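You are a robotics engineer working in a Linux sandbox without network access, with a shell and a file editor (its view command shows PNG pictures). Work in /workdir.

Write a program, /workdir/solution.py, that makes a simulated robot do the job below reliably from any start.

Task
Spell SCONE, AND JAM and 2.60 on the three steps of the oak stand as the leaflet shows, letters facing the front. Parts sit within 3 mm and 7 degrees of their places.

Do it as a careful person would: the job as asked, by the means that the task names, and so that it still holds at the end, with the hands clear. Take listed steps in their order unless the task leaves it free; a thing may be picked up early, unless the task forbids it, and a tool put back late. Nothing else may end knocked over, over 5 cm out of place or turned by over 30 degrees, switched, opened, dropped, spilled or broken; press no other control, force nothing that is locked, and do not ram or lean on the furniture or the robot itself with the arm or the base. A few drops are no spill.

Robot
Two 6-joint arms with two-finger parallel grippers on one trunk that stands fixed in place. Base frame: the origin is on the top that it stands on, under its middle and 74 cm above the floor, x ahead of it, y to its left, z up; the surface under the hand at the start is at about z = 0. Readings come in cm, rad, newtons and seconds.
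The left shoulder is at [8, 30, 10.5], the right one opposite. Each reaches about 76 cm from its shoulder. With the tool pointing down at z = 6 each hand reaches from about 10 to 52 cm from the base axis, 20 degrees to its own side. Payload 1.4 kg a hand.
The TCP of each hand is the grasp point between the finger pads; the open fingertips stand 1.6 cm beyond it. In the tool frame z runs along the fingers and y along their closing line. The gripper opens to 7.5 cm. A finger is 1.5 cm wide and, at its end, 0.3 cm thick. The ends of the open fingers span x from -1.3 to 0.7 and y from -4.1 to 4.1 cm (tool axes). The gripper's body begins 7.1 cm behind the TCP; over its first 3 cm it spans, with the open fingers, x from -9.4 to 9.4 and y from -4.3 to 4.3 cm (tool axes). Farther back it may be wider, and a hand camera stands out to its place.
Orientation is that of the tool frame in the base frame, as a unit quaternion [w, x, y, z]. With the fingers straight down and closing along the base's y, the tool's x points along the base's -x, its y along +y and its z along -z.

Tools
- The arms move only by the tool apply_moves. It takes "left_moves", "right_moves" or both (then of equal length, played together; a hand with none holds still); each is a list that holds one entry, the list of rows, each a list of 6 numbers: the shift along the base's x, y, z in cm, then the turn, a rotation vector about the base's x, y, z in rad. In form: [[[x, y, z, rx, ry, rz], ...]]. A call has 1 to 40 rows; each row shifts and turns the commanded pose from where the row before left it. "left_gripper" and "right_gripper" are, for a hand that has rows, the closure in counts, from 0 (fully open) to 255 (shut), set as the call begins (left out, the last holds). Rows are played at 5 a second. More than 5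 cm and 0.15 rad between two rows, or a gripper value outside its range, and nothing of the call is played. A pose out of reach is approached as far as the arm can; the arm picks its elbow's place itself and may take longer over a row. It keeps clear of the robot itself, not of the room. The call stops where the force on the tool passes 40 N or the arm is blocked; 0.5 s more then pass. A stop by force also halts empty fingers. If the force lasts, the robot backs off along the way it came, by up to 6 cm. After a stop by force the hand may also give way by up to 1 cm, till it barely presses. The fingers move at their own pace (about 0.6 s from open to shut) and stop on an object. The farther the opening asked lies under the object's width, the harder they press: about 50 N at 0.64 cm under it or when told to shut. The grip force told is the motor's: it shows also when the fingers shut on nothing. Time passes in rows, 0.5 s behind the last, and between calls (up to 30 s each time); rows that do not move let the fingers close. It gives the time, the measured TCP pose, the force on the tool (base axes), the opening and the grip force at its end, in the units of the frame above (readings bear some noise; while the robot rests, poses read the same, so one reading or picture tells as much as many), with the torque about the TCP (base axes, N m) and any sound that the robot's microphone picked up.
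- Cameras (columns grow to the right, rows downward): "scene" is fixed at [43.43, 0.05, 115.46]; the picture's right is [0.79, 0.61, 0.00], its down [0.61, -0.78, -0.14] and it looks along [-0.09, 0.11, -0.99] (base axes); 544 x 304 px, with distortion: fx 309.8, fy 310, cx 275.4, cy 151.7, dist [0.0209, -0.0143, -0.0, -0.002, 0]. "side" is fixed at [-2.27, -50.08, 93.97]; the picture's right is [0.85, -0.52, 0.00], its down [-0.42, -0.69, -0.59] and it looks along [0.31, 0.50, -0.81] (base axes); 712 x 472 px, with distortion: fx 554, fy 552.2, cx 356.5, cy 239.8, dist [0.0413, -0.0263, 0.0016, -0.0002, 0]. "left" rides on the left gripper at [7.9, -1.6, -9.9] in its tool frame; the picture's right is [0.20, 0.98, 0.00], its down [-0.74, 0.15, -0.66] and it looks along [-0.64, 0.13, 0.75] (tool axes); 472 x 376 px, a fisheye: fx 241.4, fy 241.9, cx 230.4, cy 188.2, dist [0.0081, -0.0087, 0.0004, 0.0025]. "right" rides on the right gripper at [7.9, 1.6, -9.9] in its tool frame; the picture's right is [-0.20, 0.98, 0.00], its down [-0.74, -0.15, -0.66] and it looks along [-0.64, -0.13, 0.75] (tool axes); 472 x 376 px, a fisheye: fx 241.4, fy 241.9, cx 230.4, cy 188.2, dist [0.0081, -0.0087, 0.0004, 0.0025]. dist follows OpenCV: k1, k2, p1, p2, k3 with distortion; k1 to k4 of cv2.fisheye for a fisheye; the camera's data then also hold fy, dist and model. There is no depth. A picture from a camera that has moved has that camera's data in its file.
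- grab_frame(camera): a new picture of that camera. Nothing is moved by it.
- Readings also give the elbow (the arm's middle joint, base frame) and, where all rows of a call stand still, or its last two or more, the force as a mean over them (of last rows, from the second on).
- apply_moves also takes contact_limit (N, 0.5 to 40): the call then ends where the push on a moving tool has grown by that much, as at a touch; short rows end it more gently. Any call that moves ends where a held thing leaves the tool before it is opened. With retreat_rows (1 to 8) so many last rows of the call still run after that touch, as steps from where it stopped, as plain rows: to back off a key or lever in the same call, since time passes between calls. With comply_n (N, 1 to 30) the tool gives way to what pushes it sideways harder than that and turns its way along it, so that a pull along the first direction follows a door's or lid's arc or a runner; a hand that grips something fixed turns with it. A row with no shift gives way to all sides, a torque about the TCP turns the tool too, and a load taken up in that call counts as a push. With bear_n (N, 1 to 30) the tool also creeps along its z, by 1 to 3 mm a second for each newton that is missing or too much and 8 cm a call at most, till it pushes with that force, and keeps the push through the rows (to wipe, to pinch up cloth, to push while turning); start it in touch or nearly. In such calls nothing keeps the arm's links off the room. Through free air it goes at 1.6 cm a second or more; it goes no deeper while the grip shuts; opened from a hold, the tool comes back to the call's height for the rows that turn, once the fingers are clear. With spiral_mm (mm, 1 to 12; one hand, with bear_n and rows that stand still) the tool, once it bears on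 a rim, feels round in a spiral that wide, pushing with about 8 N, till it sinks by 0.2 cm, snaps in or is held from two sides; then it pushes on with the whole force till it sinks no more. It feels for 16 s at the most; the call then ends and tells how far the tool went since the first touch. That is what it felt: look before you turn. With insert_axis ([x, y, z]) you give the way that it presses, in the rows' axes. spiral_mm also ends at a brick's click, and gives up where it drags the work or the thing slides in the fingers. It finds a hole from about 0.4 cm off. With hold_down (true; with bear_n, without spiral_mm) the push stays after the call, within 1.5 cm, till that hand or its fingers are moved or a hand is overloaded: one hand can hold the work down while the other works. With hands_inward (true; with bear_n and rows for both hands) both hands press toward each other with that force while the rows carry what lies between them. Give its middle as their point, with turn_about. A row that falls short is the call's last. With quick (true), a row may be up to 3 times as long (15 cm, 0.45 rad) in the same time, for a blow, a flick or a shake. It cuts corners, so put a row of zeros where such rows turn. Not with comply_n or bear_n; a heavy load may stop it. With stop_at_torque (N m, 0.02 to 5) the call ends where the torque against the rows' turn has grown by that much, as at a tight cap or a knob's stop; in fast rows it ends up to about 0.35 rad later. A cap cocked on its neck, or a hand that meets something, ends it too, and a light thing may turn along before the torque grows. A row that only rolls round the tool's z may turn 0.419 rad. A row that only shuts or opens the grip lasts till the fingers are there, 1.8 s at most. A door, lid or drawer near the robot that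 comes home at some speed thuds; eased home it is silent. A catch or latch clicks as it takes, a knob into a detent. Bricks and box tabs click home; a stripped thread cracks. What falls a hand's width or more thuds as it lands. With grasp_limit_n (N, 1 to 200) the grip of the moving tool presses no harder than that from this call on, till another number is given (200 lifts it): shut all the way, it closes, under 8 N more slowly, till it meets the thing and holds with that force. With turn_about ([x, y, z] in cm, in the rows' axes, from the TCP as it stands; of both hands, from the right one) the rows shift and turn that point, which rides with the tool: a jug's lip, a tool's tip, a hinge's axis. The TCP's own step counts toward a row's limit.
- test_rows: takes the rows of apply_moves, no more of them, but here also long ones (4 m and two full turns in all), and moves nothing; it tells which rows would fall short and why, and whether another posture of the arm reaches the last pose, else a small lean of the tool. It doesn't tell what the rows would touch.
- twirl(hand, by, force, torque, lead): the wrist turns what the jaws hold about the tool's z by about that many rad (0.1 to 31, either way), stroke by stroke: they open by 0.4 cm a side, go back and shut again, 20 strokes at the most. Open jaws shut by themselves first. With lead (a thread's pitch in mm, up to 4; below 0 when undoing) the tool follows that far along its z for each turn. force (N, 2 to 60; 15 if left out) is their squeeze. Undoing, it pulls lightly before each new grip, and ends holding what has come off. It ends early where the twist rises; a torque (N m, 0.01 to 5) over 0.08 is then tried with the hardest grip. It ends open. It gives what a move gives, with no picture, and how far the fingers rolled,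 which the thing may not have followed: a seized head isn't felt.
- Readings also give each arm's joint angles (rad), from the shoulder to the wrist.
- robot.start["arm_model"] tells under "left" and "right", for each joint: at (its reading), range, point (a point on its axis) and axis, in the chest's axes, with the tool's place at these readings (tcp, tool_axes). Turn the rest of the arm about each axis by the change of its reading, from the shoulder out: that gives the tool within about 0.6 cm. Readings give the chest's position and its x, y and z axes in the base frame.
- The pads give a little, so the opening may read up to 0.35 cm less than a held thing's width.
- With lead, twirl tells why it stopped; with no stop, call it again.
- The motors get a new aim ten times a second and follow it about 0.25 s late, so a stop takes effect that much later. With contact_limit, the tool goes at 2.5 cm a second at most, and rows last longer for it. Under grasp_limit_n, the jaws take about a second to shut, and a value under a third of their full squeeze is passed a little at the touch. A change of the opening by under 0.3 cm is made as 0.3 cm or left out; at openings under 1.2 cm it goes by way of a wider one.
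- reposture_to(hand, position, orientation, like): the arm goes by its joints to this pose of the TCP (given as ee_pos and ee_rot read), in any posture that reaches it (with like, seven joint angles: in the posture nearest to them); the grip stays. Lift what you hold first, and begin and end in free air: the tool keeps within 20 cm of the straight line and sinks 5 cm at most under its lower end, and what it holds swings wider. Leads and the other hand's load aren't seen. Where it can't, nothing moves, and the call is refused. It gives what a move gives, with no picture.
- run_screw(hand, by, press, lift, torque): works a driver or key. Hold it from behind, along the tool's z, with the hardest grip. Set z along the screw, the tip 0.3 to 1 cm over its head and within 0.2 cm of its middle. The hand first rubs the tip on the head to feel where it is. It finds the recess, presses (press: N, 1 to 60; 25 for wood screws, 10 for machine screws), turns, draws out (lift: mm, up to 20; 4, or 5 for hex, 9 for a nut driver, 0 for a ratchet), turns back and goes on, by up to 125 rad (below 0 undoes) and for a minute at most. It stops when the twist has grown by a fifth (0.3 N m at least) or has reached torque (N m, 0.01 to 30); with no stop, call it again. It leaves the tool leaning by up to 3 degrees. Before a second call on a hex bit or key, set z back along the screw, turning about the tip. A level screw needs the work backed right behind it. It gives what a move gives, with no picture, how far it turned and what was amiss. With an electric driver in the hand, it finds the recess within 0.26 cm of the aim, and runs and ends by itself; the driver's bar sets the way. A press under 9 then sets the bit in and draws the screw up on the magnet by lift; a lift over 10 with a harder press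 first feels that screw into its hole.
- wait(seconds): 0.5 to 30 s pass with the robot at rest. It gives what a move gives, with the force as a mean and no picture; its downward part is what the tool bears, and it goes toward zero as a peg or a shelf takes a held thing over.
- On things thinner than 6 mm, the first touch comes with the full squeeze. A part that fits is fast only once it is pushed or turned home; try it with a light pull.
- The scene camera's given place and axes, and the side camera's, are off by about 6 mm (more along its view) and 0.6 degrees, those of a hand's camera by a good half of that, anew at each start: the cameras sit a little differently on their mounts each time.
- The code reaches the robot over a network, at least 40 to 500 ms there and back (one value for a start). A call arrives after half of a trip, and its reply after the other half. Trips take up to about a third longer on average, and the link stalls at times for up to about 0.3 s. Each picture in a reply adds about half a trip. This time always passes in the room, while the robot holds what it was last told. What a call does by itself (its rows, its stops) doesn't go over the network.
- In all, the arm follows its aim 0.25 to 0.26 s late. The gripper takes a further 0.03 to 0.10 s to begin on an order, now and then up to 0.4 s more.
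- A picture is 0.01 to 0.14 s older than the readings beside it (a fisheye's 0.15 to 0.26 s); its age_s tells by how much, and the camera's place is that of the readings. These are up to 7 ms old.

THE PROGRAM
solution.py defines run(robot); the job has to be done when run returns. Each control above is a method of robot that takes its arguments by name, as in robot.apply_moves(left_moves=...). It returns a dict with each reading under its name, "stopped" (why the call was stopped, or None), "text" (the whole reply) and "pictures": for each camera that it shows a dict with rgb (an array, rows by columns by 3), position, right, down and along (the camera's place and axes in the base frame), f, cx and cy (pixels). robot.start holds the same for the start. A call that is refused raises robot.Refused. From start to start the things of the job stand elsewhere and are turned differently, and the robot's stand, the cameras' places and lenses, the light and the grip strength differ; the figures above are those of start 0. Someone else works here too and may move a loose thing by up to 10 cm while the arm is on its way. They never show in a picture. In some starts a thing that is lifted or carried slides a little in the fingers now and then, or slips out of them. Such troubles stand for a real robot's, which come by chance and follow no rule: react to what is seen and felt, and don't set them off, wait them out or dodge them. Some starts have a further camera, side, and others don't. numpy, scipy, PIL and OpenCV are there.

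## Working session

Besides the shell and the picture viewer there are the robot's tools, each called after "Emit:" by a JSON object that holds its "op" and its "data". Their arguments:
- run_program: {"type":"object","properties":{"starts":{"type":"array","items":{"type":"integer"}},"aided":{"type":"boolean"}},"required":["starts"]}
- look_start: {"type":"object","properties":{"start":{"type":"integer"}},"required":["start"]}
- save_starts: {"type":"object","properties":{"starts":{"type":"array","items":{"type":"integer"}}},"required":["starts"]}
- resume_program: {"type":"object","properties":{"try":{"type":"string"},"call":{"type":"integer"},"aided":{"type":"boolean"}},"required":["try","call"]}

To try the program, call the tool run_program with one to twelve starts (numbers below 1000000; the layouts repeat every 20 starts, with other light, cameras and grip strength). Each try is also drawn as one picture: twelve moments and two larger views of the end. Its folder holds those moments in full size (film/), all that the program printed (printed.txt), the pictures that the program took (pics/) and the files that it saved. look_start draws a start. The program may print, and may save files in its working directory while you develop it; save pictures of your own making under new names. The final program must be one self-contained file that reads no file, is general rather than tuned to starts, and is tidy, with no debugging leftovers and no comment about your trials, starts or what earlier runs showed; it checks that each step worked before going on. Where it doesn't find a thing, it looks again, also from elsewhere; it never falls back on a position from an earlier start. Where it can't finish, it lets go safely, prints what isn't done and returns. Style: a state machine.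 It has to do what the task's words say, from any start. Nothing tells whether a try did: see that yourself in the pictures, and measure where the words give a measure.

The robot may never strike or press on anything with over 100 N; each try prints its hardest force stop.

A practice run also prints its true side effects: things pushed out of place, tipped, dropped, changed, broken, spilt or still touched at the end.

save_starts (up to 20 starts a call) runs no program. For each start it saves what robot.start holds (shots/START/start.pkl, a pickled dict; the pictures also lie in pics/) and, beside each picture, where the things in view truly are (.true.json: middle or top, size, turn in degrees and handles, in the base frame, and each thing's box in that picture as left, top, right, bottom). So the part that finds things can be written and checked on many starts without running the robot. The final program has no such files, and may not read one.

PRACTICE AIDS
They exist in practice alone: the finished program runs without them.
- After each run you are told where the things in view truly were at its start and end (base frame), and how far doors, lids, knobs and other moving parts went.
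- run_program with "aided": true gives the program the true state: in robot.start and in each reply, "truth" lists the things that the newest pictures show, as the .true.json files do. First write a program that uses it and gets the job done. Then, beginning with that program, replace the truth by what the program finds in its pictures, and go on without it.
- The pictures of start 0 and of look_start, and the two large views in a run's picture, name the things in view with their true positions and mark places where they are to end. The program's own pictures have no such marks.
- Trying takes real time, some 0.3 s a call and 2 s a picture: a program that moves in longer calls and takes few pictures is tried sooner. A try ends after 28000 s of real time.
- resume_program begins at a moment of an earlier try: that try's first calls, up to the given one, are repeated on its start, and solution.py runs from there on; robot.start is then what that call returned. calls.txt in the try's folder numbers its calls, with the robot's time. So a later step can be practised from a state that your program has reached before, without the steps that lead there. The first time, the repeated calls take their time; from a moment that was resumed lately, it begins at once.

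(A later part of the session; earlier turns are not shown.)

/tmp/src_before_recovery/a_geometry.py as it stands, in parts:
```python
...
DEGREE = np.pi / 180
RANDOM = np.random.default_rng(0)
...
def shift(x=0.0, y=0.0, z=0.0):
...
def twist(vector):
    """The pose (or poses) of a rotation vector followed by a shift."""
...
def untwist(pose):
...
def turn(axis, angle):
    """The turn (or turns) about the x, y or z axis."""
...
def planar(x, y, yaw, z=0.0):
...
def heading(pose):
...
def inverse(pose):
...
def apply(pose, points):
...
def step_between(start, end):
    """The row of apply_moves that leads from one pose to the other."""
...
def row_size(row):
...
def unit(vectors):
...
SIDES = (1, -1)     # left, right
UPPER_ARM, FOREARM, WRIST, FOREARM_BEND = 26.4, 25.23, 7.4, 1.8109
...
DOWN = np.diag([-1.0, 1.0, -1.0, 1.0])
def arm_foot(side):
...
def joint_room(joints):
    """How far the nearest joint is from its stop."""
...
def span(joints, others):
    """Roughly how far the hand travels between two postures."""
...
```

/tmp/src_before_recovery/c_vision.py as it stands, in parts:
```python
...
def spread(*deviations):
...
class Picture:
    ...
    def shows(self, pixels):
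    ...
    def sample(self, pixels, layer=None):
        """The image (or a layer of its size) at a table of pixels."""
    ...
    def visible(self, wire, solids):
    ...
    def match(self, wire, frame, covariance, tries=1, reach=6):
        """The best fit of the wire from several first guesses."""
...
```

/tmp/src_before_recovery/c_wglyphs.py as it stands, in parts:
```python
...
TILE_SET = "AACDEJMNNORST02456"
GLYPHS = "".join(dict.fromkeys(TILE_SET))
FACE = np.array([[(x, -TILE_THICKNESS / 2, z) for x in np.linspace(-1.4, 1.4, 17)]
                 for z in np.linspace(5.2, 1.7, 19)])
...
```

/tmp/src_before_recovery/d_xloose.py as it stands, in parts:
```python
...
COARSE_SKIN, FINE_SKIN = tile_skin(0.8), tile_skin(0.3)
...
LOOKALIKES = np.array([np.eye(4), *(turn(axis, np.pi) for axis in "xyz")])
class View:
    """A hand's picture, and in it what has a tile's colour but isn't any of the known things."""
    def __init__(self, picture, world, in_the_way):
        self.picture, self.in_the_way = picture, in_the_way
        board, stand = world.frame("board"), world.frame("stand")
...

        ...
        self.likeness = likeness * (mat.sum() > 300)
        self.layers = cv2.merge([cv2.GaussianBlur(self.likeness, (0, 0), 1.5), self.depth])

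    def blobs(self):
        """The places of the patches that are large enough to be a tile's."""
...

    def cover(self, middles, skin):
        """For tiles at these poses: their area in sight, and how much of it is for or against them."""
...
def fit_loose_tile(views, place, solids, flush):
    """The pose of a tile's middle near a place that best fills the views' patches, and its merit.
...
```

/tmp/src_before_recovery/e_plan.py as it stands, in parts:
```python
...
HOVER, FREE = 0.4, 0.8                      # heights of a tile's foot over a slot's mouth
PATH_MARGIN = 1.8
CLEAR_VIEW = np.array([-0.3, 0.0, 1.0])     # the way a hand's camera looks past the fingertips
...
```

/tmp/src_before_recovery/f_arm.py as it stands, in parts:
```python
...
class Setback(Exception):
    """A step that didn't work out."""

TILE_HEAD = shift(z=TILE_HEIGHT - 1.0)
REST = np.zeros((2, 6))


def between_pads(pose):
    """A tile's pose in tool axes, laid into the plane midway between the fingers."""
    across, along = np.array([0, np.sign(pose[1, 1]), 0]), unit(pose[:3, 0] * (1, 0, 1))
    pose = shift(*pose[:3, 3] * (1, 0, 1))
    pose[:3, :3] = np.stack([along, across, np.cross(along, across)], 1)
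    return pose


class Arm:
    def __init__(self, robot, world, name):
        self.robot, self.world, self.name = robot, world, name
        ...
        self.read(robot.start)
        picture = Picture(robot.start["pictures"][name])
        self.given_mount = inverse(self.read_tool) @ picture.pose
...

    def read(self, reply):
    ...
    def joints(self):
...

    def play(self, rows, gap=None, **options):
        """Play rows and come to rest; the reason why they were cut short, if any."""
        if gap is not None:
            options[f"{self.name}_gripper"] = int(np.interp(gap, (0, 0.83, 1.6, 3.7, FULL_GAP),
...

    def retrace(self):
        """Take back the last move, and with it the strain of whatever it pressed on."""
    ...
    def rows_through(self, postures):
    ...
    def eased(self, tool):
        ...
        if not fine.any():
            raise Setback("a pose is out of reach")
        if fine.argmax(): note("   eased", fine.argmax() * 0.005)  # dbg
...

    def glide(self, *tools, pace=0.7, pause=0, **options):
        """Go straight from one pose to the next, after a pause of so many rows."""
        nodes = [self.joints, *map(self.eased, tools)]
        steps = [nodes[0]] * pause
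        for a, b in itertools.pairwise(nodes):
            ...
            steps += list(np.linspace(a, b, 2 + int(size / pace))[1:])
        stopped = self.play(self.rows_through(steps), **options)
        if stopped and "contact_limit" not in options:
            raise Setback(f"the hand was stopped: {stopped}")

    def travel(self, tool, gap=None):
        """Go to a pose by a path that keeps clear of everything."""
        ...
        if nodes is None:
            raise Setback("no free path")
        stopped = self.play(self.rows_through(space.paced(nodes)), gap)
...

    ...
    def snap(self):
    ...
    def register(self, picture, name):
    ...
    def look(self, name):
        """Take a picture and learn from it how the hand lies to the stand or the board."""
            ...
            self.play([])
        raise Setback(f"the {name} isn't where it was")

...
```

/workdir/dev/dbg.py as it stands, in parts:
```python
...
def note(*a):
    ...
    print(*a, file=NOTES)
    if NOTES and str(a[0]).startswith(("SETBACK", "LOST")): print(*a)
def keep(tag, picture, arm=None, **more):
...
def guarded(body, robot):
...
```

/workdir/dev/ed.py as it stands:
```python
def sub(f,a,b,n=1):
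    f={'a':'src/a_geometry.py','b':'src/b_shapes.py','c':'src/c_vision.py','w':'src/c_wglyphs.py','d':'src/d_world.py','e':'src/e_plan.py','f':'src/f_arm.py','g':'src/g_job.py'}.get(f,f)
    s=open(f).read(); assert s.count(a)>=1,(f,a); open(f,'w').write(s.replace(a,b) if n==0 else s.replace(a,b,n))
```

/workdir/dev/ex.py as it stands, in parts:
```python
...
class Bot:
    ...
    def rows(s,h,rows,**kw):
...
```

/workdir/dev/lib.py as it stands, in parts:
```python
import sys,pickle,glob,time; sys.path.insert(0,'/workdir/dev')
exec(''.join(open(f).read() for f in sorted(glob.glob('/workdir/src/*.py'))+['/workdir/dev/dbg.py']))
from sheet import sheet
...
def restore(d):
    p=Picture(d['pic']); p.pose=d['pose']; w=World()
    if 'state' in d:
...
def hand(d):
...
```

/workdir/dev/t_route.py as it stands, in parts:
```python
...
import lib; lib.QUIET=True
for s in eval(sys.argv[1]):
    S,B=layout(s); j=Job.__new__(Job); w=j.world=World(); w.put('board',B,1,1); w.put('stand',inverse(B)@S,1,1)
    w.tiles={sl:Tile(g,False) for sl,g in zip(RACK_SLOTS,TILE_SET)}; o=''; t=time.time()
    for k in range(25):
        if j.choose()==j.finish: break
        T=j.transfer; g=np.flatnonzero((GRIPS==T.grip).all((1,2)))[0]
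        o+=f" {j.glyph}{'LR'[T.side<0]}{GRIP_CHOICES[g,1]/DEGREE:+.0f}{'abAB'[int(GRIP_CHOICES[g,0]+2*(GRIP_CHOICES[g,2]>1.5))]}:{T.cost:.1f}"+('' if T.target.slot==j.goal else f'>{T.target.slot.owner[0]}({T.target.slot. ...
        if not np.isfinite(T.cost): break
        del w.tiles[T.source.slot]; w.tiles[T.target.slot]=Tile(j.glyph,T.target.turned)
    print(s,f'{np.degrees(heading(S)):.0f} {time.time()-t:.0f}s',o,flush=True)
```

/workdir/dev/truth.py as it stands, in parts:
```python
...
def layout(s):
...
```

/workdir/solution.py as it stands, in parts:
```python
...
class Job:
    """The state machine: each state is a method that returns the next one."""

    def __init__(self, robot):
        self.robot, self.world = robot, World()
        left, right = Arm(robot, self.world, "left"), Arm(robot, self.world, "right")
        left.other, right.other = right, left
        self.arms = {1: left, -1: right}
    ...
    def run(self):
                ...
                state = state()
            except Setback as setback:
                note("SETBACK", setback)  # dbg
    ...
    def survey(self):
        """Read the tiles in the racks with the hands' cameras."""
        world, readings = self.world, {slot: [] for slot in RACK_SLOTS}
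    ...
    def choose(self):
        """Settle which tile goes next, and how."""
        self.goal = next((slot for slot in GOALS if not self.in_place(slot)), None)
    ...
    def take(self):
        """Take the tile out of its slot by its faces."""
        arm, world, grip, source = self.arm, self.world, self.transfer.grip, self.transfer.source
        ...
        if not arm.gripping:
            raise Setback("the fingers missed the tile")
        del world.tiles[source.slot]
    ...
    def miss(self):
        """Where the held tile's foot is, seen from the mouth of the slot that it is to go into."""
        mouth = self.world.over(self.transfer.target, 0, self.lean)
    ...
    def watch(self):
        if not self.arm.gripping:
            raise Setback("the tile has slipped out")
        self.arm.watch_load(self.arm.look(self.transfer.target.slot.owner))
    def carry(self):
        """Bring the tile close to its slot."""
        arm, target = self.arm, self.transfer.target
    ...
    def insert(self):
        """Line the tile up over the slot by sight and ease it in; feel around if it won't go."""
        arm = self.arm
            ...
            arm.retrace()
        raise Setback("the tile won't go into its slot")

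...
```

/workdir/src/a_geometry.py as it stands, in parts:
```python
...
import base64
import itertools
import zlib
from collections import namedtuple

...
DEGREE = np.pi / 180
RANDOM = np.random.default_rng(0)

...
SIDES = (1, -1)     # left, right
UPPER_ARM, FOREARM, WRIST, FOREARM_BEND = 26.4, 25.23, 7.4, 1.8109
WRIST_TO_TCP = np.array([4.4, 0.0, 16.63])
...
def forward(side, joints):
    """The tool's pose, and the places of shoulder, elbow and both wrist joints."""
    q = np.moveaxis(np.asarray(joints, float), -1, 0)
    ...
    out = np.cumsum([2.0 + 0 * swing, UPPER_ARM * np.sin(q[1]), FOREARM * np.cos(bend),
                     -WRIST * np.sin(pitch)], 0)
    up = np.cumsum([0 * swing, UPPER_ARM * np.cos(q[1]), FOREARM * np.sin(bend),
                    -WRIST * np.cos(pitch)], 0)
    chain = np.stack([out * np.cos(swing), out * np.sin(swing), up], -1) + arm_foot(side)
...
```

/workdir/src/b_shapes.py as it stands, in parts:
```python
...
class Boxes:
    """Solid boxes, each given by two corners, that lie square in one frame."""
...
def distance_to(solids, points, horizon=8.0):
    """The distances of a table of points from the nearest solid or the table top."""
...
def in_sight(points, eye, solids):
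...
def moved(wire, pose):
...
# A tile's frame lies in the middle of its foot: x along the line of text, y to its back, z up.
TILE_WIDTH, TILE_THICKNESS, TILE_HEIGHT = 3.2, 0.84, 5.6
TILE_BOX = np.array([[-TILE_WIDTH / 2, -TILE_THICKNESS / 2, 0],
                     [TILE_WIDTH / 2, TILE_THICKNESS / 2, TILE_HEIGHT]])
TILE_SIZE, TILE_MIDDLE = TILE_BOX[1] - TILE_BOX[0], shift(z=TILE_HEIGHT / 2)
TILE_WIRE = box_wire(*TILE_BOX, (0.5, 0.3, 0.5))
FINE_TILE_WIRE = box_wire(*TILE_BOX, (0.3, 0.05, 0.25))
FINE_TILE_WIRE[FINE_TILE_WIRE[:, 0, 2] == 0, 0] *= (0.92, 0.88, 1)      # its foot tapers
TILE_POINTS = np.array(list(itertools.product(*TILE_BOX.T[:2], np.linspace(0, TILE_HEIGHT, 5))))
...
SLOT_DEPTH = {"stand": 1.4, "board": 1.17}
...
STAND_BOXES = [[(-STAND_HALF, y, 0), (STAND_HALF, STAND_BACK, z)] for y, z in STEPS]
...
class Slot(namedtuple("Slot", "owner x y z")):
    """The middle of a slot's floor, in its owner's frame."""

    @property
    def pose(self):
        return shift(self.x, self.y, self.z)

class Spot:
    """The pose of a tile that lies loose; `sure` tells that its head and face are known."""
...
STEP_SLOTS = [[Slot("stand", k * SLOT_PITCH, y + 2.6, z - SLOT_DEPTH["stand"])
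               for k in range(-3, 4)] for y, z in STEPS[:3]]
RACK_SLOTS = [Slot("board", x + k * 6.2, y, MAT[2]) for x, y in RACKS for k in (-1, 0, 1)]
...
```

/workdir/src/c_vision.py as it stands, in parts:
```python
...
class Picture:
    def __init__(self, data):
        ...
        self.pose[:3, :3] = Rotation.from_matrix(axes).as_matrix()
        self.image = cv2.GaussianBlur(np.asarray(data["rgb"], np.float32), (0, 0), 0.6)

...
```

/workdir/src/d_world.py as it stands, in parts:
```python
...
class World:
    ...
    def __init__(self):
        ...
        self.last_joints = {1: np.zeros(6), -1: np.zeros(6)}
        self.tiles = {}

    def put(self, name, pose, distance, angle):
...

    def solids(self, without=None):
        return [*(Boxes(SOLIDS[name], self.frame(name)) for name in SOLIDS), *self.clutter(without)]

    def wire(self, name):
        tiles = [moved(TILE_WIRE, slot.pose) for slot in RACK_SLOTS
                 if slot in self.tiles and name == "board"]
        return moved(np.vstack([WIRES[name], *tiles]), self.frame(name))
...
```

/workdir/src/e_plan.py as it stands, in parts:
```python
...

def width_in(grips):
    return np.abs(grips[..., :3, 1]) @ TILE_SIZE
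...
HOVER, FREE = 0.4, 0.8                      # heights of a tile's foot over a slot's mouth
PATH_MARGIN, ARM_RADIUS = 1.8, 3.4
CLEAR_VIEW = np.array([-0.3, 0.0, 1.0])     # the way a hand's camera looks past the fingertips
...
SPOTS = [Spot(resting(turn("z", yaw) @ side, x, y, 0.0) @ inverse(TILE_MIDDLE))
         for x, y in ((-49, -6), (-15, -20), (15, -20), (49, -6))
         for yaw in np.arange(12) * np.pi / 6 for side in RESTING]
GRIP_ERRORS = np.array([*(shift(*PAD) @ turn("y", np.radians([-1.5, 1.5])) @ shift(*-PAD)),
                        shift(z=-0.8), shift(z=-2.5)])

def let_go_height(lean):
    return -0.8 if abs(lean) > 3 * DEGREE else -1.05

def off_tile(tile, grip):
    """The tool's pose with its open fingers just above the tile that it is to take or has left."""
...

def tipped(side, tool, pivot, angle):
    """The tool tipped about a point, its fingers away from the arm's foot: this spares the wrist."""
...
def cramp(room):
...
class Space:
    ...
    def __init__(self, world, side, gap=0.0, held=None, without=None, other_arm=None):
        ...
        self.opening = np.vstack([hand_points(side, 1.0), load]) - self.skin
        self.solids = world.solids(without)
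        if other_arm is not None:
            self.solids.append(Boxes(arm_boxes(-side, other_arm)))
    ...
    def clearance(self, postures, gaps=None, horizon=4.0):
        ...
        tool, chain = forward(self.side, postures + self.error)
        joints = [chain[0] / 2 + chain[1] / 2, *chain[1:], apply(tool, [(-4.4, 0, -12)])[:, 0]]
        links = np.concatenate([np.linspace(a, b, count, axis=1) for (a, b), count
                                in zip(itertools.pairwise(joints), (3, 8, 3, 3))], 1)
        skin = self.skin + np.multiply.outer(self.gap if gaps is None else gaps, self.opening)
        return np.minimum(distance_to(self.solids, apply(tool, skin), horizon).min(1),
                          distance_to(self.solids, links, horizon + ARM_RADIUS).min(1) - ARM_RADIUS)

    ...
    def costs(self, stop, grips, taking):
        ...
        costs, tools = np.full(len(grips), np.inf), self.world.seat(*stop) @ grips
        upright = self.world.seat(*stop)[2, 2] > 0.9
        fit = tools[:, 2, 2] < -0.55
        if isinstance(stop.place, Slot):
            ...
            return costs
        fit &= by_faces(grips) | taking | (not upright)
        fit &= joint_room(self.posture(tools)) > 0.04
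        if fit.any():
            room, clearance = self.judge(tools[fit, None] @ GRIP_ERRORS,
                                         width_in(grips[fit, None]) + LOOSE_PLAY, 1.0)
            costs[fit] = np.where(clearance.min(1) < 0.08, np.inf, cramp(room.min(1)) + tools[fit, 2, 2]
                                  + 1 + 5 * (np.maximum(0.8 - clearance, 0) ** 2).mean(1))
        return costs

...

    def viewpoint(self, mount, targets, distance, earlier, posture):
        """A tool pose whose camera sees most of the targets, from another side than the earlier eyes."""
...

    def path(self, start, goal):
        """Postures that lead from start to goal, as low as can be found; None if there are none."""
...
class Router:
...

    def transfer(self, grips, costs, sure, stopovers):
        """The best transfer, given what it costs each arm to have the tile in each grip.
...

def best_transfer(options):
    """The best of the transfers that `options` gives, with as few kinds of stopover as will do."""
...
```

View /workdir/v/a.png

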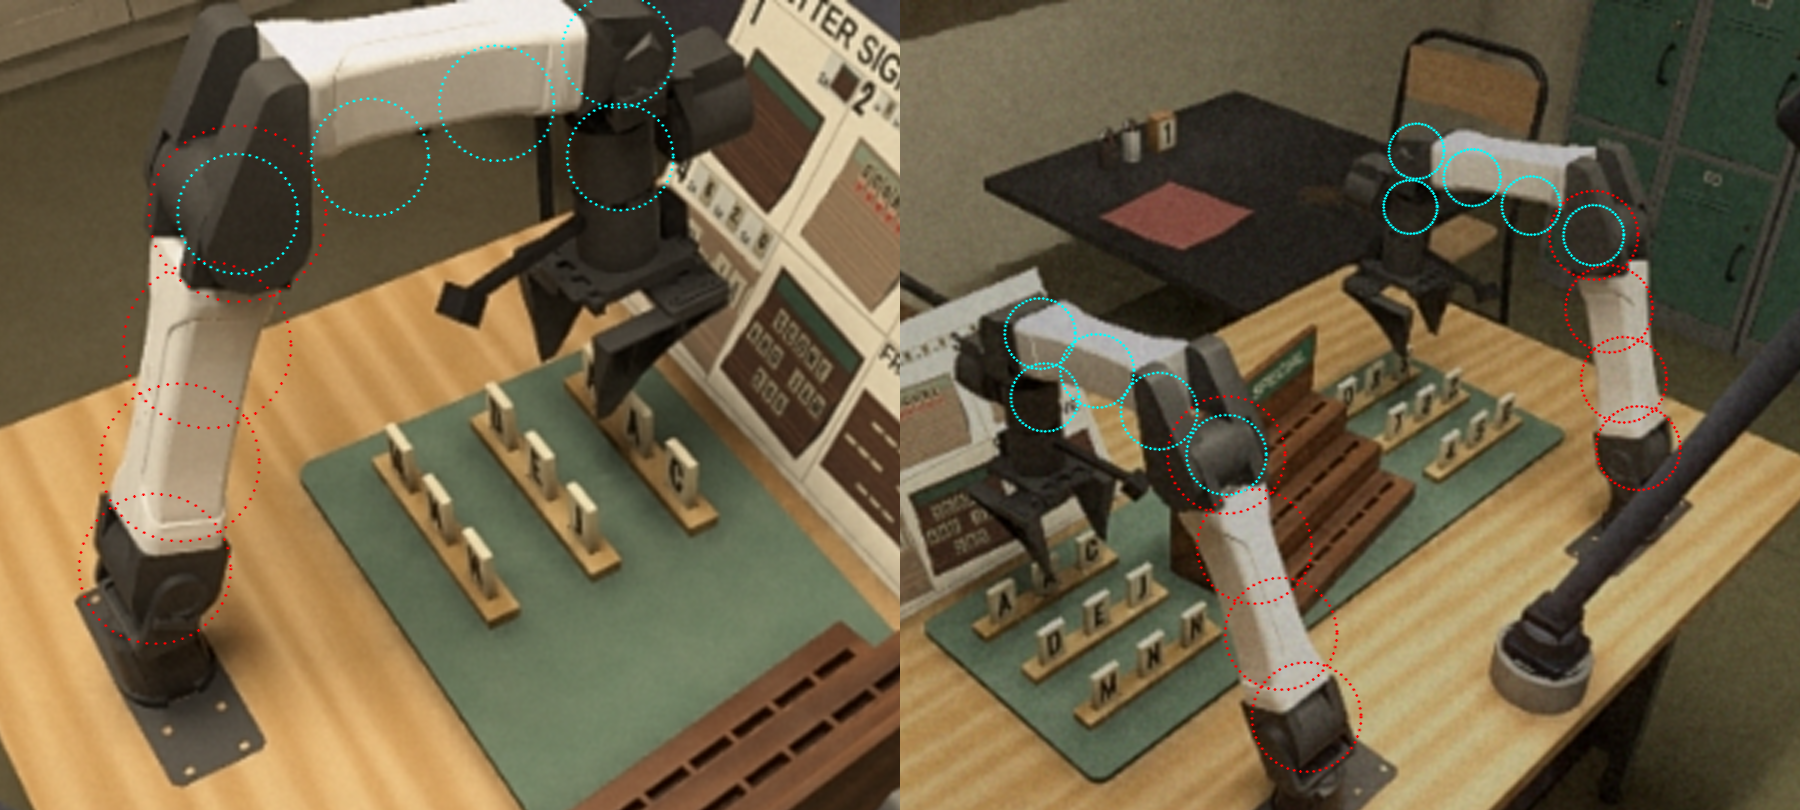

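```bash
cd /workdir && cat > /tmp/e.py <<'EOF'
import sys; sys.path.insert(0,'dev')
from ed import sub
def cut(f,a,b,new):
    s=open(f).read(); i=s.index(a); j=s.index(b,i) if b else len(s); open(f,'w').write(s[:i]+new+s[j:])
# geometry
sub('a','and the places of shoulder, elbow and both wrist joints.','and the places of shoulder, elbow, two wrist joints and wrist motor.')
sub('a','''                     -WRIST * np.sin(pitch)], 0)''','''                     -WRIST * np.sin(pitch), WRIST_MOTOR * np.cos(pitch)], 0)''')
sub('a','''                    -WRIST * np.cos(pitch)], 0)''','''                    -WRIST * np.cos(pitch), -WRIST_MOTOR * np.sin(pitch)], 0)''')
sub('a','UPPER_ARM, FOREARM, WRIST, FOREARM_BEND = 26.4, 25.23, 7.4, 1.8109','UPPER_ARM, FOREARM, WRIST, WRIST_MOTOR, FOREARM_BEND = 26.4, 25.23, 7.4, 5.0, 1.8109')
sub('a','RANDOM =','UP = np.array([0.0, 0.0, 1.0])\nRANDOM =')
sub('b','3.2, 0.84, 5.6','3.2, 0.8, 5.6')
sub('b','*= (0.92, 0.88, 1)','*= (0.92, 0.92, 1)')
sub('d','''        tiles = [moved(TILE_WIRE, slot.pose) for slot in RACK_SLOTS
                 if slot in self.tiles and name == "board"]''','''        tiles = [moved(FINE_TILE_WIRE if isinstance(place, Spot) else TILE_WIRE, place.pose)
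                 for place in self.tiles if place.owner == name == "board"]''')
sub('d','''        self.tiles = {}
''','''        self.tiles = {}     # by slot or spot
        self.hazards = []   # boxes in which a tile that has gone astray may be
        self.located = False
''')
sub('d','''    def solids(self, without=None):
''','''    def solids(self, without=None):
        if not self.located:
            return [Boxes(ROBOT_FEET)]
''')
sub('d','''    def wire(self, name):''','''    def ground(self):
        """Points all over the table and what stands on it, where a loose tile could be."""
        grid = apply(self.frame("board"), list(itertools.product(range(-54, 55, 3), range(-33, 25, 3), [0])))
        sky = np.array([35.0, 0.0, 1000.0])
        depth = np.min([solid.depth(sky, grid - sky) for solid in self.solids()], 0).clip(max=1)
        points = sky + (grid - sky) * depth[:, None] + 0.6 * UP
        return points[distance_to(self.clutter(), points[None])[0] > 0.7]

    def wire(self, name):''')
# plan
cut('src/e_plan.py','GRIP_ERRORS =','def let_go_height','''WOBBLES = shift(*PAD) @ turn("y", np.radians([-1.5, 1.5])) @ shift(*-PAD)


''')
sub('e','((-49, -6), (-15, -20), (15, -20), (49, -6))','((-47.5, -6), (-15, -20), (15, -20), (47.5, -6))')
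cut('src/e_plan.py','def off_tile','def tipped','''def lifted(tools, height):
    """The tool (or tools) moved as nearly upward as the plane between its fingers allows."""
    tools = np.array(tools)
    tools[..., :3, 3] += height * unit(UP - tools[..., 2:3, 1] * tools[..., :3, 1])
    return tools


def off_tile(tile, grip):
    """The tool's pose with its open fingers just above the tile that it is to take or has left."""
    tool = tile @ grip
    heights = (apply(tile, TILE_POINTS) - apply(tool, PAD)) @ (lifted(tool, 1) - tool)[:3, 3]
    return lifted(tool, heights.max() + 0.9)


''')
sub('e','''            room, clearance = self.judge(tools[fit, None] @ GRIP_ERRORS,
                                         width_in(grips[fit, None]) + LOOSE_PLAY, 1.0)
            costs[fit] = np.where(clearance.min(1) < 0.08, np.inf, cramp(room.min(1)) + tools[fit, 2, 2]
                                  + 1 + 5 * (np.maximum(0.8 - clearance, 0) ** 2).mean(1))
''','''            tools = tools[fit, None]
            room, clearance = self.judge(np.hstack([tools @ WOBBLES, lifted(tools, 0.7), lifted(tools, 2.5)]),
                                         width_in(grips[fit, None]) + LOOSE_PLAY, 1.0)
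            cost = cramp(room.min(1)) + 1 + tools[:, 0, 2, 2] + 5 * np.mean((0.8 - clearance).clip(0) ** 2, 1)
            costs[fit] = np.where(clearance.min(1) < 0.08, np.inf, cost)
''')
cut('src/e_plan.py','        joints = [chain[0] / 2','        skin = self.skin +','''        shoulder, elbow, wrist, last, motor = chain
        stretches = [(0.6 * shoulder + 0.4 * elbow, elbow, 6), (elbow, wrist, 8), (wrist, last, 3),
                     (motor, motor, 1), (last, apply(tool, [(-4.4, 0, -12)])[:, 0], 3)]
        links = np.concatenate([np.linspace(*stretch, axis=1) for stretch in stretches], 1)
        radii = np.where(np.arange(links.shape[1]) < 6, 5.0, 3.4)
''')
sub('e','''distance_to(self.solids, links, horizon + ARM_RADIUS).min(1) - ARM_RADIUS)''','''(distance_to(self.solids, links, horizon + 5.0) - radii).min(1))''')
sub('e','PATH_MARGIN, ARM_RADIUS = 1.8, 3.4','PATH_MARGIN = 1.8')
sub('e','self.solids = world.solids(without)\n','self.solids = world.solids(without) + world.hazards\n')
cut('src/e_plan.py','    def viewpoint','    def path','''    def viewpoint(self, mount, targets, distance, earlier, facing, posture):
        """The merit and the pose of the tool that best shows its camera the targets.

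        It looks against the direction `facing`, and from another side than the earlier eyes.
        """
        middle, count = targets.mean(0), 700
        swing = np.arctan2(*(middle - arm_foot(self.side))[1::-1])
        tools = (turn("z", swing) @ turn("y", RANDOM.uniform(-1.1, 0.2, count))
                 @ turn("x", RANDOM.uniform(-0.8, 0.8, count))
                 @ turn("z", RANDOM.uniform(-1.9, 1.9, count)) @ DOWN)
        rays = unit(tools[:, :3, :3] @ CLEAR_VIEW)
        eyes = middle - rays * distance * RANDOM.uniform(0.9, 1.3, (count, 1))
        tools[:, :3, 3] = eyes - (tools @ mount)[:, :3, 3]
        room, clearance = self.judge(tools)
        free = (room > 0.08) & (clearance > 2.5) & (tools[:, 2, 3] > middle[2] + 6.5)
        if not free.any():
            return -np.inf, None
        tools, eyes, rays, solids = tools[free], eyes[free], rays[free], self.world.solids()
        seen = [(in_sight(targets, eye, solids) & (unit(targets - eye) @ ray > 0.8)).mean()
                for eye, ray in zip(eyes, rays)]
        novelty = np.min([np.full(len(rays), 0.7), *(
            np.linalg.norm(rays - unit(middle - eye), axis=1) for eye in earlier)], 0)
        merit = (1.5 * np.array(seen) + novelty - rays @ facing
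                 - span(self.posture(tools), posture) / 200)
        return merit.max(), tools[merit.argmax()]

''')
cut('src/e_plan.py','    def transfer(self','def best_transfer','''    def transfer(self, grips, costs, allowed, stopovers):
        """The best transfer to an allowed place, given what each arm's grips have cost.

        It may lead to no stopover (0), to a spare slot (1) or to a spot as well (2).
        """
        usable = np.isfinite(costs).any(0)
        grips, costs = grips[usable], costs[:, usable]
        targets = [self.goal, *[[], self.slots, self.slots + self.spots][stopovers]]
        wanted = np.array([stop != self.source and allowed(stop.place) for stop in targets])
        if not (usable.any() and wanted.any()):
            return Transfer(np.inf, None, None, self.source, None)
        onward = self.onward(targets[1:], *(ALL_GRIPS if stopovers > 1 else SLOT_GRIPS))
        onward[~wanted] = np.inf
        total = costs + self.costs(targets, grips, False) + onward[:, None, None]
        target, arm, grip = np.unravel_index(total.argmin(), total.shape)
        return Transfer(total.min(), SIDES[arm], grips[grip], self.source, targets[target])

    def from_source(self, stopovers):
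        """The best transfer of the tile; after failures, chance brings other grips into play."""
        place = self.source.place
        grips, grip_costs = ALL_GRIPS if isinstance(place, Spot) else SLOT_GRIPS
        costs = (self.costs([self.source], grips, True)[0] + grip_costs
                 + 0.5 * len(self.barred) * RANDOM.random(len(grips)))
        return self.transfer(grips, costs, lambda target: place.sure or not upright(target.pose),
                             stopovers)

    def from_hand(self, side, grip, allowed, stopovers):
        costs = np.where(np.equal(SIDES, side), 0, np.inf)[:, None]
        return self.transfer(grip[None], costs, allowed, stopovers)


''')
sub('e','''        upright = self.world.seat(*stop)[2, 2] > 0.9
''','')
sub('e','(not upright)','(not upright(stop.place.pose))')
sub('e','def width_in(','def upright(pose):\n    return pose[2, 2] > 0.9\n\n\ndef width_in(')
sub('b','''in its owner's frame."""

''','''in its owner's frame."""

    sure = True

''')
# loose
sub('src/d_xloose.py','''        self.layers = cv2''','''        self.on_board = inverse(board) @ picture.pose
        self.layers = cv2''')
sub('src/d_xloose.py','self.picture, self.in_the_way = picture, in_the_way','self.picture, self.world, self.in_the_way = picture, world, in_the_way')
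sub('src/d_xloose.py','''    def blobs(self):''','''    def refresh(self):
        """Follow what later pictures have told of the board's place."""
        change = self.world.frame("board") @ self.on_board @ inverse(self.picture.pose)
        self.picture.pose = change @ self.picture.pose
        for solid in self.in_the_way:
            solid.into_frame = solid.into_frame @ inverse(change)

    def sees(self, points):
        """Which of the points are in plain sight and near enough."""
        distance, pixels = np.linalg.norm(points - self.picture.eye, axis=1), self.picture.pixels(points)
        depth = self.picture.sample(pixels[None], self.depth)[0]
        return self.picture.shows(pixels) & (distance < np.minimum(depth, 38))

    def glyph_scores(self, pose, place=None):
        return glyph_scores(self.picture, pose, self.world.solids(place) + self.in_the_way)

    def blobs(self):''')
open('src/d_xloose.py','a').write('''

def find_tile(views, place, world):
    """The pose of the unknown tile near a place (None if there is none), and the slot it is in."""
    for view in views:
        view.refresh()
    flush, leaning = (fit_loose_tile(views, place, world.solids(), flush) for flush in (True, False))
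    options = [(leaning[1], leaning[0], None), (flush[1] / 0.96, flush[0], None)]
    for slot in itertools.chain(RACK_SLOTS, *STEP_SLOTS):
        middle = world.seat(slot) @ TILE_MIDDLE
        if slot not in world.tiles and np.linalg.norm(middle[:3, 3] - place) < 5:
            merit = sum(view.cover(middle[None], FINE_SKIN)[1].item() for view in views)
            options.append((merit / 0.88, middle, slot))
    note("   options", np.array([o[0] for o in options]))  # dbg
    _, middle, slot = max(options, key=lambda option: option[0])
    area, merit = np.sum([view.cover(middle[None], FINE_SKIN) for view in views], 0)[:, 0]
    note("   find", area, merit, slot, middle[:3, 3], middle[2, :3])  # dbg
    return (middle if merit > max(0.3 * area, 4) else None), slot


def read_tile(views, middle, likely):
    """The glyph on the tile whose middle has this pose, and its true pose; None if none is read."""
    readings = [(0.75, None, middle @ inverse(TILE_MIDDLE))]
    for view, pose in itertools.product(views, middle @ LOOKALIKES @ inverse(TILE_MIDDLE)):
        view.refresh()
        scores = view.glyph_scores(pose)
        if scores is not None:
            scores[GLYPHS.index(likely)] += 0.08
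            readings.append((scores.max(), GLYPHS[scores.argmax()], pose))
    note("   readings", [(round(float(r[0]), 2), r[1]) for r in readings[1:]])  # dbg
    return max(readings, key=lambda reading: reading[0])[1:]
''')
# arm
sub('f','''TILE_HEAD = shift(z=TILE_HEIGHT - 1.0)
''','''class Astray(Setback):
    """The stand or the board isn't where it was."""


class Misfit(Setback):
    """A tile that won't go into its slot."""


TILE_HEAD = shift(z=TILE_HEIGHT - 1.0)
# How far a tile may be from where it is expected: as a rule, and if something has happened to it.
IN_HAND = spread(0.004, 0.008, 0.005, 0.05, 0.03, 0.05), spread(0.005, 0.1, 0.005, 0.1, 0.03, 0.5)
IN_PLACE = spread(0.01, 0.005, 0.01, 0.07, 0.07, 0.04), spread(0.05, 0.06, 0.02, 0.25, 0.25, 0.8)
''')
cut('src/f_arm.py','def between_pads','class Arm','''def between_pads(pose):
    """A tile's pose in tool axes once the closing fingers have squared it up and centred it."""
    middle = pose @ TILE_MIDDLE
    across = middle[:3, np.abs(middle[1, :3]).argmax()]
    squared = twist([*np.cross(across * np.sign(across[1]), (0, 1, 0)), 0, 0, 0]) @ middle
    squared[:3, 3] = middle[:3, 3] * (1, 0, 1)
    return squared @ inverse(TILE_MIDDLE)


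''')
cut('src/f_arm.py','        raise Setback(f"the {name} isn\'t where it was")',None,'''        raise Astray(f"the {name} isn't where it was")

    def view(self):
        """Look for loose tiles from here; None if neither the board nor the stand is made out."""
        picture = self.snap()
        found = [self.register(picture, name) for name in SOLIDS]
        keep("view", picture, self, other=self.other.joints)  # dbg
        in_the_way = self.in_the_way() + [Boxes(arm_boxes(-self.side, self.other.joints))]
        return View(picture, self.world, in_the_way) if any(found) else None

    def match_tile(self, picture, pose, doubts, place=None):
        """Two fits of a tile that is expected at a pose: one right there, one farther afield."""
        solids = [Boxes(TILE_BOX, pose, -0.14), *self.world.solids(place), self.in_the_way()[0]]
        wire = picture.visible(moved(FINE_TILE_WIRE, pose), solids)
        near = picture.match(wire, pose @ TILE_HEAD, doubts[0], 2, reach=3)
        far = picture.match(wire, pose @ TILE_HEAD, doubts[1], 24, reach=5)
        note(f"   tile n={near.count} near={near.support:.0f} far={far.support:.0f}", far.twist)  # dbg
        return near, far

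    def notice_slide(self, picture):
        """Tell whether the tile has slid between the fingers, and note how it sits now."""
        near, far = self.match_tile(picture, self.tool @ self.held, IN_HAND)
        slid = far.support > 1.15 * near.support + 1 and far.share > 0.3
        if slid:
            note("   SLID")  # dbg
            self.held = between_pads(self.held @ TILE_HEAD @ twist(far.twist) @ inverse(TILE_HEAD))
        return slid

    @property
    def gripping(self):
        return self.held is not None and abs(self.gap - width_in(inverse(self.held))) < 0.35

    def grip(self, grip):
        """Shut the fingers on a tile; tell whether they have it."""
        self.play(REST[:1], gap=0)
        self.held = inverse(grip)
        if not self.gripping:
            self.play(REST[:1], gap=max(width_in(grip), self.gap) + LOOSE_PLAY)
            self.held = None
        return self.gripping

    def let_go(self, play):
        """Open the fingers by so much and draw them off the tile."""
        tile, grip, self.held = self.tool @ self.held, inverse(self.held), None
        self.play(REST, gap=width_in(grip) + play)
        return off_tile(tile, grip)

    def rise(self, height):
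        """Go straight up, as far as the arm's reach lets it."""
        for share in (1, 0.6, 0.3):
            with contextlib.suppress(Setback):
                return self.glide(lifted(self.tool, share * height))

    def park(self):
        if self.parked:
            return
        swing = self.side * 60 * DEGREE
        self.travel(planar(*arm_foot(self.side)[:2], swing, 22.0) @ shift(x=26.0)
                    @ turn("y", -20 * DEGREE) @ DOWN)
        self.parked = True
''')
sub('a','import itertools','import contextlib\nimport itertools')
EOF
python3 /tmp/e.py; cat > src/g_job.py <<'EOF'


# ------------------------------------------------------------------------------------------ job

# Where a hand looks at its half of the board from: out from the middle, back, height, turn, tilt.
VIEWPOINTS = [(22, -9, 21, -35, 15), (25, -6, 22, -10, 22), (28, -11, 20, 0, 15),
              (33, -6, 20, 15, 20), (29, -3, 22, 0, 25), (20, -4, 23, -25, 30)]
TRIAL_OFFSETS = [(0, 0), (0, 0), (0, 0.15), (0, -0.15), (0.2, 0), (-0.2, 0), (0.2, 0.15),
                 (-0.2, -0.15), (0.4, 0), (-0.4, 0), (0.2, -0.15), (-0.2, 0.15)]
AROUND = np.array([(0, 0, 0), (1, 0, 0), (-1, 0, 0), (0, 1, 0), (0, -1, 0)]) + 0.5 * UP
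PATIENCE = 14       # transfers, searches and setbacks for one goal before the others go first
MOST_SETBACKS = 60


class Job:
    """The state machine: each state is a method that returns the next one.

    locate > survey > choose > take > carry > insert > release > choose ... > inspect > finish.
    A tile that goes astray takes the way of search > choose > gather > set_down > search ...,
    and any step that fails leads to regroup.
    """

    def __init__(self, robot):
        self.robot, self.world = robot, World()
        left, right = Arm(robot, self.world, "left"), Arm(robot, self.world, "right")
        left.other, right.other = right, left
        self.arms, self.arm = {1: left, -1: right}, left
        self.goal = self.transfer = None
        self.lean = 0.0
        self.clue = None        # where a tile that has gone astray was last
        self.setbacks, self.barred = [], []
        self.efforts, self.patience = Counter(), PATIENCE

    @property
    def glyph(self):
        return GOALS[self.goal]

    def run(self):
        state = self.locate
        while state:
            note("STATE", state.__name__)  # dbg
            try:
                state = state()
            except (Setback, self.robot.Refused) as setback:
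                print(f"Setback in {state.__name__}: {setback}")
                note("setback:", setback)  # dbg
                self.setbacks.append(setback)
                self.efforts[self.goal] += 1
                hopeless = len(self.setbacks) > MOST_SETBACKS or self.efforts[None] > 2
                state = self.finish if hopeless else self.regroup if self.goal else self.locate

    # Finding things

    def locate(self):
        """Find the stand and the board from afar; if need be, get the arms out of the picture."""
        if not self.find_furniture():
            for arm in self.arms.values():
                arm.rise(max(22 - arm.tool[2, 3], 1))
                arm.park()
            if not self.find_furniture():
                raise Astray("the stand and the board can't be found")
        return self.survey if self.goal is None else self.reorient

    def find_furniture(self):
        world = self.world
        for camera in ("scene", "side"):
            if camera not in self.robot.start["pictures"]:
                continue
            picture = Picture(self.robot.grab_frame(camera=camera)["pictures"][camera])
            stand, stand_share = locate(picture, "stand")
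            board, board_share = locate(picture, "board", [Boxes(STAND_BOXES, stand)])
            note("coarse", camera, stand_share, board_share)  # dbg
            if min(stand_share, board_share) < 0.36:
                continue
            for name, pose, distance, angle in (("board", board, 1.2, 0.012),
                                                ("stand", inverse(board) @ stand, 0.3, 0.008)):
                known = planar(*world.state[world.PLACE[name]])
                if not world.located or row_size(step_between(known, shift(z=-pose[2, 3]) @ pose)) > 2.5 * distance:
                    note("   put", name)  # dbg
                    world.put(name, pose, distance, angle)
            world.located = True
            return True
        return False

    def survey(self):
        """Read the tiles in the racks with the hands' cameras."""
        world, readings = self.world, {slot: [] for slot in RACK_SLOTS}
        world.tiles = {slot: Tile(None, False) for slot in RACK_SLOTS}
        for arm in self.arms.values():
            mine = [slot for slot in RACK_SLOTS if slot.x * arm.side < 0]
            looks = 0
            for out, back, height, swing, tilt in VIEWPOINTS:
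                place = planar(-arm.side * out, back, (90 + arm.side * swing) * DEGREE, height)
                with contextlib.suppress(Setback):
                    arm.travel(world.frame("board") @ place @ turn("y", -tilt * DEGREE) @ DOWN,
                               TAKING_GAP)
                    picture = arm.look("board")
                    looks += 1
                    for slot in mine:
                        scores = glyph_scores(picture, world.seat(slot),
                                              world.solids(slot) + arm.in_the_way())
                        if scores is not None and scores.max() > 0.85:
                            readings[slot].append(scores)
                    arm.register(picture, "stand")
                if looks > 1 and all(readings[slot] for slot in mine):
                    break
            arm.park()
            if not any(readings[slot] for slot in mine):
                raise Astray(f"the {arm.name} hand can't make out its racks")
        slots = [slot for slot in RACK_SLOTS if readings[slot]]
        scores = np.array([np.mean(readings[slot], 0) for slot in slots])
        scores = scores[:, [GLYPHS.index(glyph) for glyph in TILE_SET]]
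        for row, column in zip(*linear_sum_assignment(scores, maximize=True)):
            world.tiles[slots[row]] = Tile(TILE_SET[column], False)
        note("read", "".join(tile.glyph or "?" for tile in world.tiles.values()), scores.max(1))  # dbg
        return self.choose

    def view_of(self, targets, distance, earlier=(), facing=0.3 * UP):
        """Have the better placed hand look at the targets: a list of its view, or an empty one."""
        eyes, options = [view.picture.eye for view in earlier], []
        for arm in self.arms.values():
            if arm.other.held is None:
                space = Space(self.world, arm.side, TAKING_GAP, arm.held)
                merit, tool = space.viewpoint(arm.mount, targets, distance, eyes, facing, arm.joints)
                options.append((merit + 0.3 * (arm is self.arm), arm, tool))
        _, arm, tool = max(options, key=lambda option: option[0])
        if tool is None:
            return []
        arm.other.park()
        self.arm = arm
        try:
            arm.travel(tool, TAKING_GAP if arm.held is None else None)
        except Unreachable:
            return []
        view = arm.view()
        return [view] if view else []

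    def reorient(self):
        """Look at the stand and the board from well above, before working close to them again."""
        views = []
        for _ in range(2):
            views += self.view_of(apply(self.world.frame("stand"), 8 * AROUND + 6 * UP), 25, views)
        return self.choose if self.arm.held is None else self.reroute

    def mislay(self, place):
        """Give up the belief that a tile is at a place, but still keep clear of it."""
        self.clue = (self.world.seat(place) @ TILE_MIDDLE)[:3, 3]
        self.world.hazards.append(Boxes(TILE_BOX, self.world.seat(place), 0.2))
        self.world.tiles.pop(place, None)

    def search(self):
        """Look over the table for the tile that is wanted, first around where it was last."""
        world = self.world
        for place in [place for place, tile in world.tiles.items() if tile.glyph is None]:
            self.mislay(place)
        clue = world.frame("board")[:3, 3] if self.clue is None else self.clue
        unseen, examined, views = world.ground(), [], []
        for _ in range(16):
            near = np.linalg.norm(unseen[:, None, :2] - unseen[:, :2], axis=2) < 10
            focus = (near @ np.exp(-np.linalg.norm((unseen - clue)[:, :2], axis=1) / 6)).argmax()
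            new = self.view_of(unseen[near[focus]], 25, views[-2:])
            unseen, views = unseen[~(new[0].sees(unseen) if new else near[focus])], views + new
            for blob in sorted(new[0].blobs() if new else [], key=lambda p: np.linalg.norm(p - clue)):
                if all(np.linalg.norm(blob - place) > 3 for place in examined):
                    examined.append(blob)
                    if self.examine(blob) == self.glyph:
                        self.clue, world.hazards = None, []
                        return self.choose
            if not len(unseen):
                break
        self.clue, world.hazards = None, []
        self.efforts[self.goal] += PATIENCE // 2
        raise Setback(f"a tile {self.glyph} can't be found")

    def examine(self, place):
        """Look at a place from several sides and note the tile that is there; its glyph, if any."""
        world, views = self.world, []
        note("   examine", place)  # dbg
        world.hazards.append(Boxes([place - (2, 2, 3), place + (2, 2, 3.5)]))
        for _ in range(5):
            if len(views) < 3:
                views += self.view_of(place + AROUND, 18, views)
        middle, slot = find_tile(views, place, world) if len(views) > 1 else (None, None)
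        if middle is None:
            return None
        glyph, pose = read_tile(views, middle, self.glyph)
        middle = inverse(world.frame("board")) @ middle
        for sign in (1, -1):
            normal = sign * (world.frame("board") @ middle)[:3, 1]
            if glyph is None and -0.5 < normal[2] < 0.9:
                views += self.view_of(place + AROUND, 18, facing=1.5 * normal)
                glyph, pose = read_tile(views, world.frame("board") @ middle, self.glyph)
        if slot and glyph and upright(pose):
            world.tiles[slot] = Tile(glyph, bool(pose[:3, 1] @ world.seat(slot)[:3, 1] < 0))
        else:
            spot = Spot(inverse(world.frame("board")) @ pose, sure=glyph is not None)
            world.tiles[spot] = Tile(glyph or self.glyph, False)
        note("FOUND", glyph, slot, middle[:3, 3], pose[2, :3])  # dbg
        return glyph or self.glyph

    # Deciding

    def in_place(self, slot):
        return slot in GOALS and self.world.tiles.get(slot) == Tile(GOALS[slot], False)

    def choose(self):
        """Settle which tile goes next, and how."""
        world, goal = self.world, self.goal
        wanting = [slot for slot in GOALS if not self.in_place(slot)]
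        if not (self.clue is not None and self.efforts[goal] < self.patience):
            goal = next((slot for slot in wanting if self.efforts[slot] < self.patience), None)
        if goal is None and wanting and self.patience == PATIENCE:
            self.patience *= 2
            return self.choose
        if goal is None:
            return self.inspect
        if goal != self.goal:
            self.goal, self.barred = goal, []
        self.efforts[goal] += 1
        sources = [Stop(place, tile.turned) for place, tile in world.tiles.items()
                   if tile.glyph == self.glyph and not self.in_place(place)]
        if self.clue is not None or not sources:
            return self.search
        sources = [stop for stop in sources if isinstance(stop.place, Spot)] or sources
        routers = [Router(world, goal, source, self.barred) for source in sources]
        self.transfer = best_transfer(lambda stopovers: [r.from_source(stopovers) for r in routers])
        if self.transfer is None:
            self.efforts[goal] += PATIENCE // 2
            self.mislay(sources[0].place)
            raise Setback(f"no hand can get at the tile {self.glyph}")
        t = self.transfer  # dbg
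        note(f"===== {self.glyph} cost {t.cost:.2f} side {t.side} width {width_in(t.grip):.1f} tilt {np.degrees(np.arccos(-(world.seat(*t.source) @ t.grip)[2, 2])):.0f}", *[(s.place.owner, s.place.pose[:3, 3], s.place.pose[2, :3], s.turned) for s in (t.source, t.target)])  # dbg
        self.arms[-self.transfer.side].park()
        self.arm = self.arms[self.transfer.side]
        return self.gather if isinstance(self.transfer.source.place, Spot) else self.take

    def delivery(self):
        return self.set_down if isinstance(self.transfer.target.place, Spot) else self.carry

    def regroup(self):
        """Back off after a setback, and take stock of the hand and of the furniture."""
        arm, transfer = self.arm, self.transfer
        if arm.held is not None and not arm.gripping:
            self.clue, arm.held = (arm.tool @ arm.held @ TILE_MIDDLE)[:3, 3], None
        elif transfer:
            self.barred.append((arm.side, transfer.source if arm.held is None else transfer.target))
        if arm.space().clearance(arm.joints[None])[0] < 3 or self.clue is not None:
            arm.rise(3.5)
        if isinstance(self.setbacks[-1], Astray) and self.efforts[self.goal] < self.patience:
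            return self.locate
        return self.choose if arm.held is None else self.reroute

    def reroute(self):
        """Find another place for the tile in the hand: a spot, if it has proved hard to place."""
        arm, source = self.arm, self.transfer.source
        hard = isinstance(self.setbacks[-1], Misfit) or self.efforts[self.goal] >= self.patience

        def allowed(place):
            return (isinstance(place, Spot) or not hard) and (source.place.sure or not upright(place.pose))

        router = Router(self.world, self.goal, None, self.barred)
        transfer = best_transfer(
            lambda stopovers: [router.from_hand(arm.side, inverse(arm.held), allowed, stopovers)])
        if transfer is None or self.efforts[self.goal] > self.patience + 3:
            self.put_aside()
            return self.choose
        self.transfer = transfer._replace(source=source)
        return self.delivery()

    # Handling a tile

    def take(self):
        """Take the tile out of its slot by its faces."""
        arm, world, grip, source = self.arm, self.world, self.transfer.grip, self.transfer.source
        lean = arm.space(without=source.place).docking(source, grip[None], True)[1][0]
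        depth = SLOT_DEPTH[source.place.owner]
        above = off_tile(world.over(source, -depth, lean), grip)
        arm.travel(arm.space(TAKING_GAP).standoff(above, world.seat(*source)), TAKING_GAP)
        self.expect_tile(arm.look(source.place.owner))
        tile = world.over(source, -depth, lean)
        arm.glide(off_tile(tile, grip), tile @ grip)
        note("   off", untwist(inverse(tile @ grip) @ arm.tool))  # dbg
        return self.lift(depth + FREE)

    def gather(self):
        """Pick up a loose tile."""
        arm, world, grip, source = self.arm, self.world, self.transfer.grip, self.transfer.source
        gap = width_in(grip) + LOOSE_PLAY
        arm.travel(arm.space(gap).standoff(off_tile(world.seat(*source), grip), np.eye(4)), gap)
        self.expect_tile(arm.glance())
        arm.glide(off_tile(world.seat(*source), grip))
        arm.glance()
        tile = world.seat(*source)
        arm.glide(off_tile(tile, grip), lifted(tile @ grip, 0.5), pace=0.5)
        arm.glide(lifted(tile @ grip, -0.05), pace=0.25)
        note("   off", untwist(inverse(tile @ grip) @ arm.tool), arm.force)  # dbg
        return self.lift(2.0)

    def expect_tile(self, picture):
        source = self.transfer.source
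        near, far = self.arm.match_tile(picture, self.world.seat(*source), IN_PLACE, source.place)
        if near.count > 40 and max(near.share, far.share / 2) < 0.15:
            self.mislay(source.place)
            raise Setback("the tile isn't where it was")

    def lift(self, height):
        """Shut the fingers on the tile, see how it sits between them, and lift it clear."""
        arm, world, source = self.arm, self.world, self.transfer.source
        if not arm.grip(self.transfer.grip):
            self.mislay(source.place)
            raise Setback("the fingers missed the tile")
        del world.tiles[source.place]
        arm.glance([source.place.owner])
        arm.held = between_pads(inverse(arm.tool) @ world.seat(*source))
        note("   held", untwist(self.transfer.grip @ arm.held))  # dbg
        clear = shift(z=height) @ arm.tool
        arm.glide(clear, arm.space().standoff(clear, world.frame(source.place.owner)))
        return self.delivery()

    def hand_at(self, height, aside=(0, 0)):
        tile = self.world.over(self.transfer.target, height, self.lean) @ shift(*aside)
        return tile @ inverse(self.arm.held)

    def miss(self):
        """Where the held tile's foot is, seen from the mouth of the slot that it is to go into."""
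        mouth = self.world.over(self.transfer.target, 0, self.lean)
        return (inverse(mouth) @ self.arm.tool @ self.arm.held)[:3, 3]

    def plan_docking(self):
        cost, lean = self.arm.space(loaded=False).docking(self.transfer.target,
                                                          inverse(self.arm.held)[None], False)
        note("   lean", lean, cost)  # dbg
        self.lean = lean[0]
        return cost[0] < np.inf

    def watch(self):
        """Look at the slot and at the tile in the hand."""
        arm = self.arm
        if not arm.gripping:
            raise Setback("the tile has slipped out")
        if arm.notice_slide(arm.look(self.transfer.target.place.owner)) and not self.plan_docking():
            raise Setback("the tile has slid too far in the fingers")

    def carry(self):
        """Bring the tile close to its slot."""
        arm = self.arm
        self.plan_docking()
        arm.travel(arm.space().standoff(self.hand_at(FREE), self.world.seat(*self.transfer.target)))
        self.watch()
        return self.insert

    def insert(self):
        """Line the tile up over the slot by sight and ease it in; feel around if it won't go."""
        arm = self.arm
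        arm.glide(self.hand_at(FREE), self.hand_at(HOVER))
        for aside in TRIAL_OFFSETS:
            self.watch()
            note("   MISS", self.miss(), aside)  # dbg
            if np.abs(self.miss()[:2] - aside).max() > 0.25:
                arm.glide(self.hand_at(HOVER, aside))
                self.watch()
                note("   MISS", self.miss(), aside)  # dbg
            arm.glide(self.hand_at(HOVER - 0.1, aside), self.hand_at(-0.55, aside), pace=0.2)
            note("   DOWN", self.miss(), arm.force)  # dbg
            if self.miss()[2] < -0.33:
                return self.release
            arm.retrace()
        raise Misfit("the tile won't go into its slot")

    def release(self):
        """Let the tile sink home, draw the fingers off it and see that it stands in its slot."""
        arm, world, target = self.arm, self.world, self.transfer.target
        arm.glide(self.hand_at(let_go_height(self.lean), self.miss()[:2] / 2), pace=0.25)
        note("   SEAT", self.miss(), arm.force)  # dbg
        above = arm.let_go(LEAVING_GAP - TILE_THICKNESS)
        world.tiles[target.place] = Tile(self.glyph, target.turned)
        arm.glide(above, arm.space().standoff(above, world.seat(*target)))
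        near, far = arm.match_tile(arm.look(target.place.owner), world.seat(*target), IN_PLACE,
                                   target.place)
        if near.share < 0.45 or far.support > 1.3 * near.support:
            note("DOUBT")  # dbg
            self.mislay(target.place)
        return self.choose

    def set_down(self):
        """Put the tile down at a spot on the table."""
        arm, world, spot = self.arm, self.world, self.transfer.target.place

        def hand_at(height):
            return shift(z=height) @ world.seat(spot) @ inverse(arm.held)

        arm.travel(arm.space().standoff(hand_at(1.5), np.eye(4)))
        arm.glance()
        arm.glide(hand_at(1.5), hand_at(0.6))
        arm.glance()
        if not arm.gripping:
            raise Setback("the tile has slipped out")
        arm.glide(hand_at(-0.25), pace=0.2)
        note("   SET", untwist(inverse(hand_at(0)) @ arm.tool), arm.force)  # dbg
        above = arm.let_go(LOOSE_PLAY)
        self.mislay(spot)
        arm.glide(above, arm.space().standoff(above, np.eye(4)))
        return self.choose

    def put_aside(self):
        """Lower the tile onto whatever lies below the hand, and let go of it there."""
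        arm = self.arm
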